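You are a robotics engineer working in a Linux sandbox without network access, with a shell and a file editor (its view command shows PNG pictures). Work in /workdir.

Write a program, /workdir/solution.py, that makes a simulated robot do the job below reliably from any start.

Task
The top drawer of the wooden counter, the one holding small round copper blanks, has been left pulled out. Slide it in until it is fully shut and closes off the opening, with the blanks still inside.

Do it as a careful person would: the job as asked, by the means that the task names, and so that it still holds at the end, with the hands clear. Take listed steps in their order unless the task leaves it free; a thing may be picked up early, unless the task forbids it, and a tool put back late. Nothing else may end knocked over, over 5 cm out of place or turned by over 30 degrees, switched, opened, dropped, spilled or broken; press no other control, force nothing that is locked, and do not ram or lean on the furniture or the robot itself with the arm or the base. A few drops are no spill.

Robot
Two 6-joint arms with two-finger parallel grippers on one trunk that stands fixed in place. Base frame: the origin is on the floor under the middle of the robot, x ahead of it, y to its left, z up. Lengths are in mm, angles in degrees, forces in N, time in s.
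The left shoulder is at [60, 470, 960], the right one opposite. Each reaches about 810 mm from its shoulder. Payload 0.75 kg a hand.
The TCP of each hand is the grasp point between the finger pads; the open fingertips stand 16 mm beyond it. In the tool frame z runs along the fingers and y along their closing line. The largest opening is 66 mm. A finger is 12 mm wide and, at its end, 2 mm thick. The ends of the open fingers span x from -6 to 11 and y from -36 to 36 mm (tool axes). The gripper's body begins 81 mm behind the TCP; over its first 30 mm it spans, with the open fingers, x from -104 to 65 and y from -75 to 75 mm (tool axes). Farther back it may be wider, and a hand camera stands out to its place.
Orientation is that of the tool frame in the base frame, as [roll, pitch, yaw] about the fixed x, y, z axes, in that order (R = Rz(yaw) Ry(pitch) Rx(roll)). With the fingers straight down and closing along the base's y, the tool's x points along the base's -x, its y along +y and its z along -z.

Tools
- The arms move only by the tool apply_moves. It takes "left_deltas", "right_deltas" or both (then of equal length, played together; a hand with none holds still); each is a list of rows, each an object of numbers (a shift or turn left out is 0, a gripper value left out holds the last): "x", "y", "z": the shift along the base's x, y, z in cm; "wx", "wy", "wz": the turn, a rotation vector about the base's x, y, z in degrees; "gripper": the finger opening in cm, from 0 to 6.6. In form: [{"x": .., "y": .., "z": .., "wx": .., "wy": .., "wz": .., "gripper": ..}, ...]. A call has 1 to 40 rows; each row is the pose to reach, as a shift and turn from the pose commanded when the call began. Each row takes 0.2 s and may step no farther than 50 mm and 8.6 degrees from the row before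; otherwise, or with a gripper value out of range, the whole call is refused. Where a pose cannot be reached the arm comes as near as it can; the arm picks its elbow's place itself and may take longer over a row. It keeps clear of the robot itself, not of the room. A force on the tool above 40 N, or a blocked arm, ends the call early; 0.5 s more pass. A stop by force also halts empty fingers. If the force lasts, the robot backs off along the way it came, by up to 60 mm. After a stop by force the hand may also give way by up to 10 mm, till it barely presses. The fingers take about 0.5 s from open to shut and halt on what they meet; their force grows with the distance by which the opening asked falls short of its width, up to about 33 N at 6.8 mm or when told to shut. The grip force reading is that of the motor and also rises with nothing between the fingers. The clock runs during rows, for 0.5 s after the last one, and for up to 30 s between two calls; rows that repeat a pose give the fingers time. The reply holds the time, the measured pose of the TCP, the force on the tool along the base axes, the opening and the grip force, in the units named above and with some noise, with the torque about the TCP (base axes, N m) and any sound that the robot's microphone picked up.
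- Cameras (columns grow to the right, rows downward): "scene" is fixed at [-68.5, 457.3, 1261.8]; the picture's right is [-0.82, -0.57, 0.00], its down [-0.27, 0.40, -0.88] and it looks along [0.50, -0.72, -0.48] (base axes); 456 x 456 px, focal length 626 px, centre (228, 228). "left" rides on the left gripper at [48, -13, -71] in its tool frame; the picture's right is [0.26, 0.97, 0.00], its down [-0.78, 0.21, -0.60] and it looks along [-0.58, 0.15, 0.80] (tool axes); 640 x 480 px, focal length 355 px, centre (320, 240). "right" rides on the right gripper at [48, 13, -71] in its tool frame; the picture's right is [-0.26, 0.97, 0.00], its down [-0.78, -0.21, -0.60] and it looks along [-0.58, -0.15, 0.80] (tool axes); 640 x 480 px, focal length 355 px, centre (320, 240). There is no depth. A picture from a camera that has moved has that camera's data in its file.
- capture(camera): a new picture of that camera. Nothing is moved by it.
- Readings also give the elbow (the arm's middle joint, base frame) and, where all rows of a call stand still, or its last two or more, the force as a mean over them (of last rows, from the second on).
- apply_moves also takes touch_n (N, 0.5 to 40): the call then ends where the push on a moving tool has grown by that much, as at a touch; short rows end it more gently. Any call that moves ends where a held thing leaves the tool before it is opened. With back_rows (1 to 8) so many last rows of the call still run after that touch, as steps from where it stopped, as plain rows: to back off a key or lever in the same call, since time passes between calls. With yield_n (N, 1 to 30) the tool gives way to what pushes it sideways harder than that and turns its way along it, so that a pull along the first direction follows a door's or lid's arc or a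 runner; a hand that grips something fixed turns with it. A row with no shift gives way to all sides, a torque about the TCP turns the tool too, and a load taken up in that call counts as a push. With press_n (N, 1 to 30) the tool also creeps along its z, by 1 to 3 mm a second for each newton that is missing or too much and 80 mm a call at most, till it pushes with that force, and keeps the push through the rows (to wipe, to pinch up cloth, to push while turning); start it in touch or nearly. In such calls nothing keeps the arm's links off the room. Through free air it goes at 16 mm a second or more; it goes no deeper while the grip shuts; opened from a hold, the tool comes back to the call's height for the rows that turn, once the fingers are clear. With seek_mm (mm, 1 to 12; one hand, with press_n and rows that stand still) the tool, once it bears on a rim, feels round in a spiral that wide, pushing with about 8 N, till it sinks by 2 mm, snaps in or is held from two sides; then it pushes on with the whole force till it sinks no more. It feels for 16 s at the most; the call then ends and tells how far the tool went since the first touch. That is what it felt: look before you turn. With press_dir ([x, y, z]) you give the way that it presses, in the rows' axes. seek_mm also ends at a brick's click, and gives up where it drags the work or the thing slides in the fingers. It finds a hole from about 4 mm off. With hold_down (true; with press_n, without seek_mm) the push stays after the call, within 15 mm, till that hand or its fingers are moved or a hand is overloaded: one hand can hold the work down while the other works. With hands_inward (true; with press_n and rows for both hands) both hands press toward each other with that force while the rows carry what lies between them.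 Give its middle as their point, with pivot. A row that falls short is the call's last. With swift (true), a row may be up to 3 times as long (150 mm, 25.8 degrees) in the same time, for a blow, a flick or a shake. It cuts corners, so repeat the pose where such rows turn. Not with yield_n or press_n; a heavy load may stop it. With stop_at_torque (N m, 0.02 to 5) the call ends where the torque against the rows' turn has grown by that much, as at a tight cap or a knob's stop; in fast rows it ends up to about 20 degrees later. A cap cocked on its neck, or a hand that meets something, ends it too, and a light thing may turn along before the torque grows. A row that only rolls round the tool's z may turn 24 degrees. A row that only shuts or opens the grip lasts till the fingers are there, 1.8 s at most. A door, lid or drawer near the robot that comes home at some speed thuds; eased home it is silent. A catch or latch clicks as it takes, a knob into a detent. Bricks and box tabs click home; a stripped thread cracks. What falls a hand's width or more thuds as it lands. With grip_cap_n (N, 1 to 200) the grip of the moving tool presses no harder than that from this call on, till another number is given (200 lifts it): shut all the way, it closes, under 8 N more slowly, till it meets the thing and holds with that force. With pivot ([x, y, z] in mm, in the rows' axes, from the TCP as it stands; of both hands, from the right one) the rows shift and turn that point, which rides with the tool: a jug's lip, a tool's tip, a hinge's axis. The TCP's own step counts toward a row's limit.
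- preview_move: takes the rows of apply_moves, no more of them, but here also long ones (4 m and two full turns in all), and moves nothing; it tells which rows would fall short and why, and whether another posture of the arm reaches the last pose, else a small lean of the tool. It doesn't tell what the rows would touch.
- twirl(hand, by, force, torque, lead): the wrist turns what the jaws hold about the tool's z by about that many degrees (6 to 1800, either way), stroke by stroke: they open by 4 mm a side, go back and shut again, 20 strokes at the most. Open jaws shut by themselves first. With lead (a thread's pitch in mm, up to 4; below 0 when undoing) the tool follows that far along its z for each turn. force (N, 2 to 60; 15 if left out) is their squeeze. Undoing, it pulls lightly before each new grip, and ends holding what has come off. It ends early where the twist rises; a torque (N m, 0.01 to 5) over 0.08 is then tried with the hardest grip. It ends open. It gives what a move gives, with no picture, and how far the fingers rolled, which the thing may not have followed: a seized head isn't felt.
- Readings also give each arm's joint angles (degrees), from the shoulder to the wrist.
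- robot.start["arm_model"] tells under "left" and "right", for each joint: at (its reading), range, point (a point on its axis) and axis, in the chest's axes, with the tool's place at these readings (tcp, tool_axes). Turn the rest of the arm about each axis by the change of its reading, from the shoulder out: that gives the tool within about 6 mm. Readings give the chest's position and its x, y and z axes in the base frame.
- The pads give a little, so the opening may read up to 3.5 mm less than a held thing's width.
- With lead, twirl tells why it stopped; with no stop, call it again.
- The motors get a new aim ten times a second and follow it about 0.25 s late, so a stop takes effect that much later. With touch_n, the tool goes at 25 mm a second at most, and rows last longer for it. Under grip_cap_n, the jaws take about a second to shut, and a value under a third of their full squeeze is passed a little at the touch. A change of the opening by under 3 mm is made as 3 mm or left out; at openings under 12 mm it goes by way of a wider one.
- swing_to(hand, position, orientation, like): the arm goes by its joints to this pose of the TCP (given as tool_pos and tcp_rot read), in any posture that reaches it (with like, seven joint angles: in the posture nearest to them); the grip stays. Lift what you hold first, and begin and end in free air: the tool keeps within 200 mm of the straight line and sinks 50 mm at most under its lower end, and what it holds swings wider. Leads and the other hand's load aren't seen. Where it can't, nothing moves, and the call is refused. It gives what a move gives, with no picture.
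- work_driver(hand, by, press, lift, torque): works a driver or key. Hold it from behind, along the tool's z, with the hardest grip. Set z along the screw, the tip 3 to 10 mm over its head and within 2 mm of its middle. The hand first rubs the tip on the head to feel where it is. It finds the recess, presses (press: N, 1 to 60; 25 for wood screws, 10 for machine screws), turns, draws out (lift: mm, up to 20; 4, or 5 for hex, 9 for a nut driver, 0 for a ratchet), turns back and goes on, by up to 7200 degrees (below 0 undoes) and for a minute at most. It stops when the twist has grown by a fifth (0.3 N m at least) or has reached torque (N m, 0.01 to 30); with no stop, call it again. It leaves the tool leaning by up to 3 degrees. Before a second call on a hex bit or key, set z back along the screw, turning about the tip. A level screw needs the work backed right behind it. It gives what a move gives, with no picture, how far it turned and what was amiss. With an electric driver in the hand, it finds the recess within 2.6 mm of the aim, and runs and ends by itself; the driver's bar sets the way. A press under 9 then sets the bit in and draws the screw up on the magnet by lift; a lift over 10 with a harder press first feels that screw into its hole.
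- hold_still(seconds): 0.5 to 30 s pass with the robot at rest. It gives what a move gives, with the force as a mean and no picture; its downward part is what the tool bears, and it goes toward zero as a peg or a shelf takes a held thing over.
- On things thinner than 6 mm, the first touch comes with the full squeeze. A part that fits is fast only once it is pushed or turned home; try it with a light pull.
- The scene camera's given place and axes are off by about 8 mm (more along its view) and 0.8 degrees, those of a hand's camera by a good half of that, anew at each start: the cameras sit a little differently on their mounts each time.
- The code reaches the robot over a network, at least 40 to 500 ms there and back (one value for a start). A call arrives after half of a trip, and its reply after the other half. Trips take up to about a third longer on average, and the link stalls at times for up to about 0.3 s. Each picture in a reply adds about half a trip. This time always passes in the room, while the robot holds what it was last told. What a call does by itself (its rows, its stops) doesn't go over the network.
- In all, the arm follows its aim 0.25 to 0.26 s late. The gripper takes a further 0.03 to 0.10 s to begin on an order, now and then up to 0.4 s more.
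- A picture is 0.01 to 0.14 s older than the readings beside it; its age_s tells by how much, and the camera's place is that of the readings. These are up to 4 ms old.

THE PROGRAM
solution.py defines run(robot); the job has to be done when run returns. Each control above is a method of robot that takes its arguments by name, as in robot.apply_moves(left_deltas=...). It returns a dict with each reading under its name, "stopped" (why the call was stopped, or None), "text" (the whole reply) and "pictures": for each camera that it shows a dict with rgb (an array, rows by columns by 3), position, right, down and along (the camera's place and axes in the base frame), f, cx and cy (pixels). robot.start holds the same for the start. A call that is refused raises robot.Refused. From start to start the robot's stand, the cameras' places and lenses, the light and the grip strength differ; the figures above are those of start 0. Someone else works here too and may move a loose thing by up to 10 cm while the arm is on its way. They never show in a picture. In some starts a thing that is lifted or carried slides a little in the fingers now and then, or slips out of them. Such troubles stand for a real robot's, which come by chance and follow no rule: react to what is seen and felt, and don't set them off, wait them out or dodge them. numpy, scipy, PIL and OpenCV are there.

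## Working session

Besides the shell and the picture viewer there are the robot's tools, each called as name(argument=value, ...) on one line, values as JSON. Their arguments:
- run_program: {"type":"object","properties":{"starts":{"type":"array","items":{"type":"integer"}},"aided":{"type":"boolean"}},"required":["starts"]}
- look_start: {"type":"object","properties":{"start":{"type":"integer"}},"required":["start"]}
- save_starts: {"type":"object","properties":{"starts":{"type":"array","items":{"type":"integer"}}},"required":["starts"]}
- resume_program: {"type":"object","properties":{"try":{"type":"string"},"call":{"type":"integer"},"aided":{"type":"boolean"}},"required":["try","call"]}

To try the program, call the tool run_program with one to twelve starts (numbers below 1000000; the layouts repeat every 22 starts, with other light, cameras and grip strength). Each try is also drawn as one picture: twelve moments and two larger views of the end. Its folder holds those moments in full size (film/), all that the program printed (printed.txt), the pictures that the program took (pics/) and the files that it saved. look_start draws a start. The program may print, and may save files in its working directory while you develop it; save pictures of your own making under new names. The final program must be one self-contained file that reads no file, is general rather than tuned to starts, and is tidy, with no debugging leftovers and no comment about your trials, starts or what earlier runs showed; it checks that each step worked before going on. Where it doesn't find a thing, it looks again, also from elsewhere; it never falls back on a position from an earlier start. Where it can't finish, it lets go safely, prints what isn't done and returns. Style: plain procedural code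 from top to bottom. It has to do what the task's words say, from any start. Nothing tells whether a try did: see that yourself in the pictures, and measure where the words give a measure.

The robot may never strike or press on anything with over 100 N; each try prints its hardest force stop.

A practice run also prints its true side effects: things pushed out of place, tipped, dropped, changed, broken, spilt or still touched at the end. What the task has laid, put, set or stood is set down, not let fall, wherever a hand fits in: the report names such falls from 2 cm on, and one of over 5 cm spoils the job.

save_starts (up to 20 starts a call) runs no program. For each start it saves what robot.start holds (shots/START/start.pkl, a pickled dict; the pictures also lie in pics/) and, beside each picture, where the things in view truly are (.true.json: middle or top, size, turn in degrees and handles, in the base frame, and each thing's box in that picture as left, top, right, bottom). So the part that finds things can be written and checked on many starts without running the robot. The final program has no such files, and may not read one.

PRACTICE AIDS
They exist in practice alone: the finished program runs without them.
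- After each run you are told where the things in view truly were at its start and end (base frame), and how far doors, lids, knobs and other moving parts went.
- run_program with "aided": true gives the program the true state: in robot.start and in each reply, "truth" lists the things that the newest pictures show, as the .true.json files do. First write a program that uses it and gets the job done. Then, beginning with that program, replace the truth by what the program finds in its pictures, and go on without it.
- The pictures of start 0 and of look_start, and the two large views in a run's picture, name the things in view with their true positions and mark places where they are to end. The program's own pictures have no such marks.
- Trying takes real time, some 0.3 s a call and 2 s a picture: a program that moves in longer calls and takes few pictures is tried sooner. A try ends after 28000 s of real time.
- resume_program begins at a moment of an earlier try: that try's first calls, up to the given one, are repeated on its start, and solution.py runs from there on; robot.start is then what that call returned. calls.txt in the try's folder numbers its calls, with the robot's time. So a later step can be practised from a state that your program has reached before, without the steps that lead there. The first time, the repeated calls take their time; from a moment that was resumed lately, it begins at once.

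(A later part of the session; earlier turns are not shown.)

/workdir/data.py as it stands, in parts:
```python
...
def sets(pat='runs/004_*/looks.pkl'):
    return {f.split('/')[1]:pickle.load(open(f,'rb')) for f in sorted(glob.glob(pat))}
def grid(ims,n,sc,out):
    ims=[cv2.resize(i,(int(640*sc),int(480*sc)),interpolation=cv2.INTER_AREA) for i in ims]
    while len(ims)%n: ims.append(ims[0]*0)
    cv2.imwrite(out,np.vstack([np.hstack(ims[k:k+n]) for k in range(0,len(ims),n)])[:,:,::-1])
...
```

View /workdir/v.png

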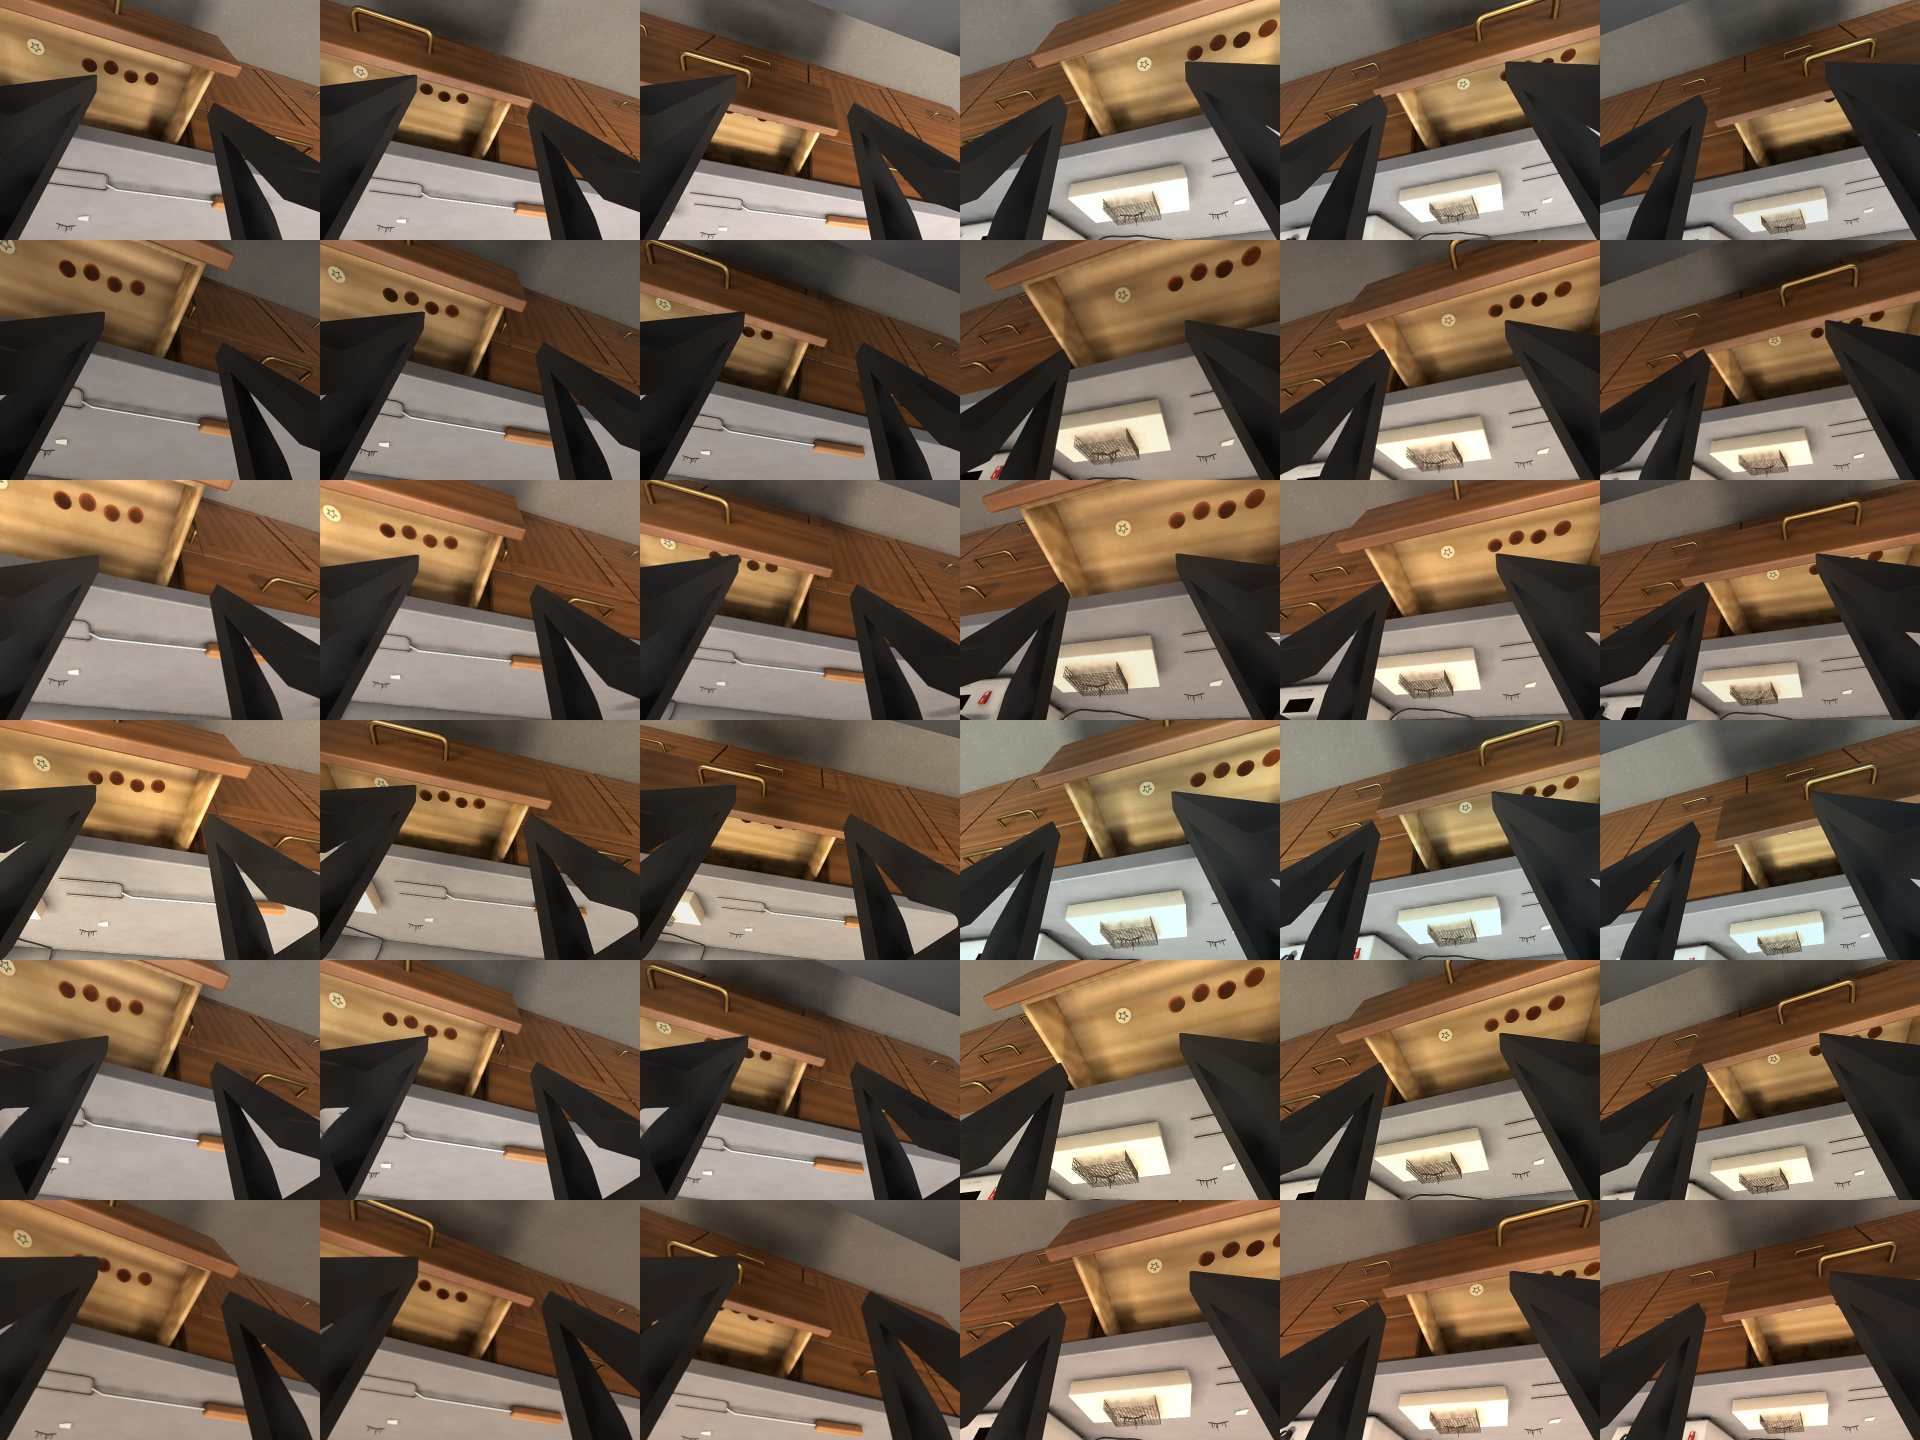

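View /workdir/v2.png

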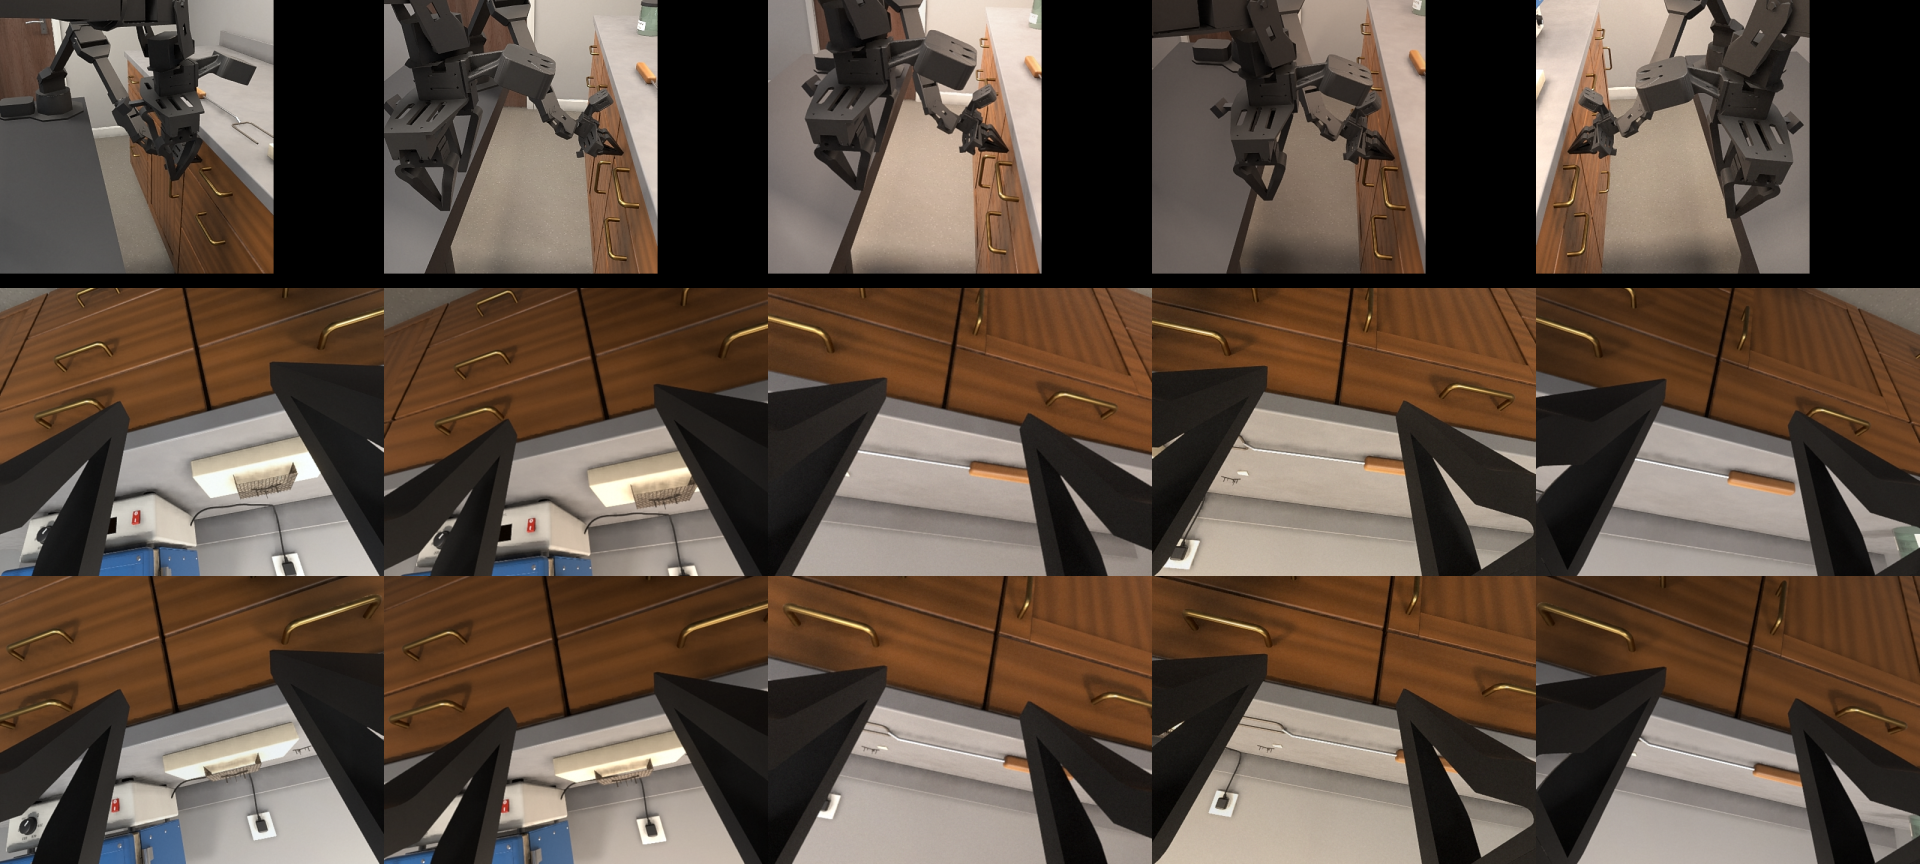

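```bash
cd /workdir; cat > per.py <<'E'
import cv2, numpy as np
from scipy import ndimage
from scipy.spatial.transform import Rotation

def level(pic, prior=True):
    rgb=pic['rgb']
    axes=np.array([pic['right'],pic['down'],pic['along']],float)
    soft=cv2.GaussianBlur(rgb,(0,0),1.5).astype(float)
    black=(soft.max(2)<70)&(np.ptp(soft,axis=2)<14)
    black=ndimage.binary_dilation(ndimage.binary_opening(black,iterations=4),iterations=7)
    segs=cv2.createLineSegmentDetector().detect(cv2.cvtColor(rgb,cv2.COLOR_RGB2GRAY))[0].reshape(-1,2,2)
    mid=segs.mean(1).astype(int)
    length=np.linalg.norm(segs[:,0]-segs[:,1],axis=1)
    keep=(length>25)&~black[mid[:,1].clip(0,rgb.shape[0]-1),mid[:,0].clip(0,rgb.shape[1]-1)]
    segs,length=segs[keep],length[keep]
    rays=np.dstack([(segs-[pic['cx'],pic['cy']])/pic['f'],np.ones((len(segs),2))])
    normals=np.cross(rays[:,0],rays[:,1]); normals/=np.linalg.norm(normals,axis=1)[:,None]
    total=Rotation.identity()
    for tol in np.radians([6,6,4,4,3,2,2,1.5,1,1,0.7,0.7]):
        n=total.apply(normals@axes)
        k=np.abs(n).argmin(1)
        miss=n[np.arange(len(n)),k]
        w=np.minimum(length,200)/50/(1+(miss/tol)**2)
        J=np.cross(n,np.eye(3)[k])
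        A=np.vstack([J*w[:,None],0.15*np.eye(3)]); b=np.r_[-miss*w,-0.15*total.as_rotvec()]
        total=Rotation.from_rotvec(np.linalg.lstsq(A,b,rcond=None)[0])*total
    return total.apply(axes), total.as_rotvec(degrees=True), (segs,k,miss)

BEARINGS=np.radians(np.arange(-10,75,0.15))
SLANTS=np.arange(-1.4,1.4,0.003)
def unroll(pic,axes):
    b,t=np.meshgrid(BEARINGS,SLANTS,indexing='ij')
    d=np.dstack([np.sin(b),t,-np.cos(b)])@axes.T
    z=np.maximum(d[...,2],1e-3)
    u=(pic['cx']-0.5+pic['f']*d[...,0]/z).astype(np.float32); v=(pic['cy']-0.5+pic['f']*d[...,1]/z).astype(np.float32)
    return cv2.remap(pic['rgb'],u,v,cv2.INTER_LINEAR)
E
cat > t1.py <<'E'
from per import *; from data import *
np.set_printoptions(precision=1, suppress=True, linewidth=200)
print(cv2.__version__)
ims=[]
for k,d in sets().items():
    o=[]
    for c in('left','right'):
        for x in (340,275,210):
            ax,w,_=level(d[c,x]); o.append(w)
            if len(ims)<24: ims.append(unroll(d[c,x],ax))
    print(k,*o)
grid(ims,6,0.5,'v.png')
E
python3 t1.py
```

```text
4.12.0
004_start0 [ 1.7 -0.1  2.7] [0.  0.6 2.4] [-0.5  1.1  1.9] [ 1.2 -2.2 -1.6] [ 1.6 -2.  -1.6] [ 1.8 -1.8 -1.5]
004_start1 [ 1.2 -1.4  3.7] [ 1.  -1.5  4.1] [ 0.3 -1.5  4.2] [-0.5 -0.4 -1.9] [-0.6 -0.5 -2. ] [-0.5 -0.6 -2. ]
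004_start13 [ 1.1 -3.6 -0. ] [ 0.6 -3.7 -0.1] [ 0.1 -3.8 -0.1] [-2.5 -1.3  1.7] [-2.4 -1.6  1.7] [-2.2 -1.9  1.7]
004_start15 [-0.1 -4.  -3.2] [-0.8 -3.9 -3.2] [-1.5 -3.6 -3.3] [-0.3 -0.9 -0.1] [-0.2 -1.  -0.2] [-0.1 -1.1 -0.1]
004_start23 [ 2.1 -1.   3.2] [ 1.8 -1.2  3.8] [-0.6  0.1  2.8] [-0.3 -0.3 -2. ] [-0.2 -0.4 -2.1] [-0.2 -0.4 -2.1]
004_start28 [0.9 2.1 5.3] [1.3 1.9 6. ] [0.2 2.6 5.2] [-2.6 -0.4  1.1] [-2.6 -0.7  1.1] [-2.5 -1.1  1.1]
004_start32 [ 2.5 -0.7 -2.3] [ 2.3 -1.  -1.8] [ 1.6 -0.6 -2.1] [-3.4 -0.7 -1.8] [-3.2 -1.2 -1.8] [-3.  -1.6 -1.8]
004_start33 [ 4.4 -1.8  0.5] [ 1.9 -1.4  0.6] [ 1.7 -1.6  0.5] [ 1.9  0.7 -1.8] [ 2.   1.  -1.8] [ 1.9  1.2 -1.8]
004_start35 [ 3.7 -4.7 -0. ] [ 0.7 -3.9 -0.5] [ 1.9 -5.   0.1] [-2.8 -1.1  1.9] [-2.8 -1.4  2. ] [-2.5 -1.6  2. ]
004_start37 [ 0.6 -4.5 -3.2] [ 0.1 -4.5 -3.2] [-1.3 -4.  -3.6] [-0.1 -0.8 -0.2] [-0.  -0.8 -0.2] [ 0.1 -0.9 -0.2]
004_start4 [ 2.3 -2.  -0.9] [ 2.  -2.3 -0.8] [ 1.5 -2.6 -1. ] [ 2.5  1.2 -5.3] [ 2.3  1.4 -5.4] [ 2.   1.8 -5.5]
004_start8 [ 2.  -0.3  2.2] [ 1.9 -0.5  2.8] [ 1.1 -0.2  2.5] [1.5 2.2 3. ] [1.2 2.1 2.9] [0.8 2.4 2.7]
```

View /workdir/v.png

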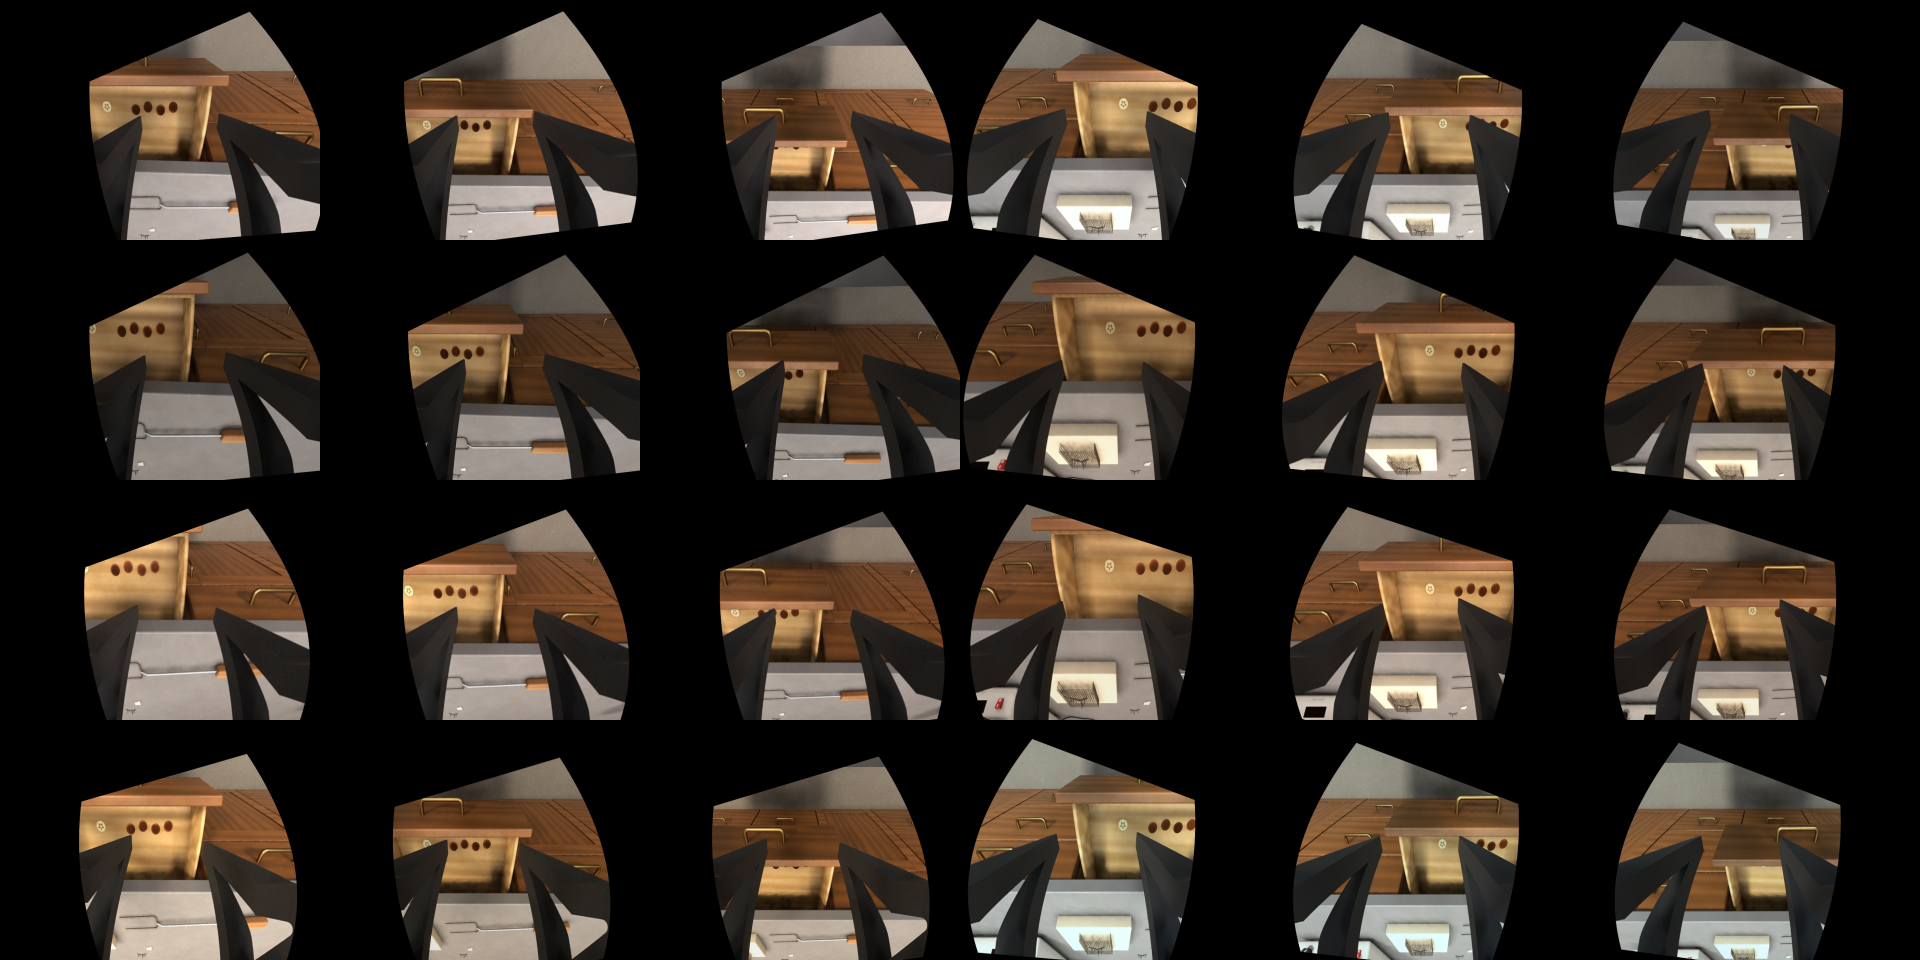

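```bash
cd /workdir; cat > per.py <<'E'
import cv2, numpy as np
from scipy import ndimage
from scipy.spatial.transform import Rotation

BEARINGS=np.radians(np.arange(-10,75,0.15))
SLANTS=np.arange(-1.6,1.6,0.003)

def colours(rgb):
    soft=cv2.GaussianBlur(rgb.astype(np.float32),(0,0),1.2)+1
    top=soft.max(2)
    grey=(np.ptp(soft,axis=2)<0.25*top)&(top>70)&(top<240)
    white=np.median(soft[grey]/soft[grey].mean(1)[:,None],axis=0)
    r,g,b=np.moveaxis(soft/white,2,0)
    warm=(r-b>0.25*r)&(r-b>12)
    hue=(g-b)/np.maximum(r-b,1)
    return warm,hue,(r,g,b)

def level(pic,warm):
    rgb=pic['rgb']
    axes=np.array([pic['right'],pic['down'],pic['along']],float)
    soft=cv2.GaussianBlur(rgb,(0,0),1.5).astype(float)
    black=(soft.max(2)<70)&~warm
    black=ndimage.binary_dilation(ndimage.binary_opening(black,iterations=10),iterations=8)
    usable=ndimage.binary_dilation(warm,iterations=4)&~black
    segs=cv2.createLineSegmentDetector().detect(cv2.cvtColor(rgb,cv2.COLOR_RGB2GRAY))[0].reshape(-1,2,2)
    mid=segs.mean(1).astype(int)
    length=np.linalg.norm(segs[:,0]-segs[:,1],axis=1)
    keep=(length>25)&usable[mid[:,1].clip(0,rgb.shape[0]-1),mid[:,0].clip(0,rgb.shape[1]-1)]
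    segs,length=segs[keep],length[keep]
    rays=np.dstack([(segs-[pic['cx'],pic['cy']])/pic['f'],np.ones((len(segs),2))])
    normals=np.cross(rays[:,0],rays[:,1]); normals/=np.linalg.norm(normals,axis=1)[:,None]
    total=Rotation.identity()
    for tol in np.radians([6,6,4,4,3,2,2,1.5,1,1,0.7,0.5,0.5]):
        n=total.apply(normals@axes)
        k=np.abs(n).argmin(1)
        miss=n[np.arange(len(n)),k]
        w=np.minimum(length,200)/50/(1+(miss/tol)**2)
        J=np.cross(n,np.eye(3)[k])
        A=np.vstack([J*w[:,None],0.15*np.eye(3)]); b=np.r_[-miss*w,-0.15*total.as_rotvec()]
        total=Rotation.from_rotvec(np.linalg.lstsq(A,b,rcond=None)[0])*total
    return total.apply(axes), total.as_rotvec(degrees=True), (segs,k,miss)

def unroll(pic,axes,img=None):
    b,t=np.meshgrid(BEARINGS,SLANTS,indexing='ij')
    d=np.dstack([np.sin(b),t,-np.cos(b)])@axes.T
    z=np.maximum(d[...,2],1e-3)
    u=(pic['cx']-0.5+pic['f']*d[...,0]/z).astype(np.float32); v=(pic['cy']-0.5+pic['f']*d[...,1]/z).astype(np.float32)
    return cv2.remap(pic['rgb'] if img is None else img,u,v,cv2.INTER_LINEAR)
E
cat > t1.py <<'E'
from per import *; from data import *
np.set_printoptions(precision=1, suppress=True, linewidth=200)
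ims=[]
for k,d in sets().items():
    o=[];hh=[]
    for c in('left','right'):
        for x in (340,275,210):
            p=d[c,x]
            warm,hue,_=colours(p['rgb'])
            ax,w,_=level(p,warm); o.append(w)
            t=cv2.threshold((hue[warm].clip(0,1)*255).astype(np.uint8),0,255,cv2.THRESH_OTSU)[0]/255
            hh.append('%.2f/%.2f/%.2f'%(np.median(hue[warm&(hue<t)]),t,np.median(hue[warm&(hue>t)])))
            if x==275:
                v=cv2.applyColorMap((((hue-0.2)/0.6).clip(0,1)*255).astype(np.uint8),cv2.COLORMAP_JET)[:,:,::-1]*warm[...,None]
                ims.append(v)
    print(k,*o); print('   ',*hh)
grid(ims,6,0.5,'v.png')
E
python3 t1.py
```

```text
004_start0 [-0.8  0.9  1.9] [-0.7  1.1  1.9] [-0.6  1.2  1.9] [ 1.3 -2.1 -1.6] [ 1.6 -2.  -1.6] [ 1.8 -1.8 -1.5]
    0.44/0.51/0.59 0.45/0.52/0.61 0.45/0.52/0.60 0.44/0.51/0.59 0.45/0.52/0.61 0.45/0.52/0.60
004_start1 [-1.6 -0.4  3.2] [-1.6 -0.3  3.2] [-1.7 -0.2  3.1] [-0.6 -0.4 -1.9] [-0.4 -0.4 -1.9] [-0.4 -0.6 -2. ]
    0.44/0.51/0.58 0.45/0.51/0.58 0.46/0.52/0.58 0.44/0.51/0.58 0.45/0.51/0.58 0.46/0.52/0.58
004_start13 [ 0.8 -3.5 -0.1] [ 0.5 -3.6 -0.2] [-0.1 -3.6 -0.2] [-2.4 -1.2  1.7] [-2.4 -1.6  1.7] [-2.2 -2.   1.7]
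    0.43/0.51/0.60 0.44/0.51/0.60 0.44/0.52/0.60 0.44/0.51/0.59 0.44/0.51/0.59 0.45/0.52/0.59
004_start15 [-0.3 -3.9 -3.2] [-0.9 -3.8 -3.2] [-1.6 -3.6 -3.3] [-0.  -0.9 -0.1] [-0.1 -0.9 -0.1] [ 0.1 -1.  -0. ]
    0.45/0.52/0.60 0.46/0.53/0.61 0.46/0.53/0.60 0.44/0.52/0.60 0.45/0.53/0.61 0.45/0.53/0.61
004_start23 [-1.   0.1  2.7] [-0.9  0.2  2.7] [-0.8  0.2  2.7] [-0.4 -0.3 -2. ] [-0.2 -0.4 -2.1] [-0.1 -0.3 -2. ]
    0.44/0.51/0.59 0.44/0.51/0.59 0.45/0.52/0.59 0.44/0.51/0.59 0.44/0.51/0.59 0.45/0.52/0.59
004_start28 [-1.5  2.9  4.7] [-1.2  3.2  4.8] [-0.6  3.1  4.8] [-2.5 -0.4  1.1] [-2.5 -0.7  1.1] [-2.3 -1.1  1.2]
    0.44/0.51/0.59 0.45/0.52/0.59 0.45/0.52/0.58 0.44/0.51/0.59 0.45/0.53/0.60 0.45/0.52/0.59
004_start32 [-0.5  0.2 -2.8] [-0.4  0.3 -2.8] [-0.2  0.3 -2.7] [-3.3 -0.7 -1.8] [-3.1 -1.2 -1.8] [-2.9 -1.6 -1.8]
    0.44/0.51/0.59 0.44/0.51/0.59 0.45/0.51/0.58 0.44/0.51/0.59 0.44/0.51/0.59 0.45/0.52/0.59
004_start33 [ 1.8 -1.   0.5] [ 1.6 -1.3  0.5] [ 1.5 -1.5  0.5] [ 2.1  0.8 -1.8] [ 2.2  1.1 -1.7] [ 2.1  1.3 -1.7]
    0.44/0.51/0.60 0.44/0.53/0.61 0.45/0.53/0.60 0.44/0.51/0.60 0.45/0.52/0.60 0.45/0.52/0.59
004_start35 [ 0.7 -3.7 -0.4] [ 0.6 -3.9 -0.5] [-0.1 -3.9 -0.6] [-2.9 -1.   1.8] [-2.7 -1.4  2. ] [-2.4 -1.5  2.1]
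    0.45/0.51/0.58 0.45/0.51/0.59 0.46/0.52/0.59 0.45/0.51/0.58 0.44/0.51/0.58 0.46/0.52/0.58
004_start37 [-0.1 -4.3 -3.4] [-0.6 -4.2 -3.6] [-1.3 -4.  -3.6] [ 0.1 -0.8 -0.2] [ 0.1 -0.8 -0.2] [ 0.1 -0.9 -0.2]
    0.45/0.51/0.59 0.45/0.52/0.59 0.46/0.53/0.59 0.44/0.52/0.59 0.45/0.53/0.60 0.45/0.53/0.60
004_start4 [ 1.7 -1.9 -1. ] [ 1.7 -2.2 -0.9] [ 1.4 -2.6 -1.1] [ 2.5  1.1 -5.3] [ 2.4  1.5 -5.4] [ 2.1  1.9 -5.4]
    0.43/0.51/0.60 0.44/0.51/0.59 0.45/0.52/0.59 0.43/0.50/0.58 0.44/0.51/0.59 0.44/0.51/0.59
004_start8 [-0.9  0.6  1.8] [-0.5  0.5  1.9] [-0.5  0.6  1.8] [1.8 2.2 3. ] [1.2 2.2 2.9] [1.  2.5 2.8]
    0.44/0.51/0.59 0.44/0.51/0.58 0.45/0.51/0.58 0.43/0.51/0.59 0.44/0.51/0.58 0.45/0.52/0.59
```

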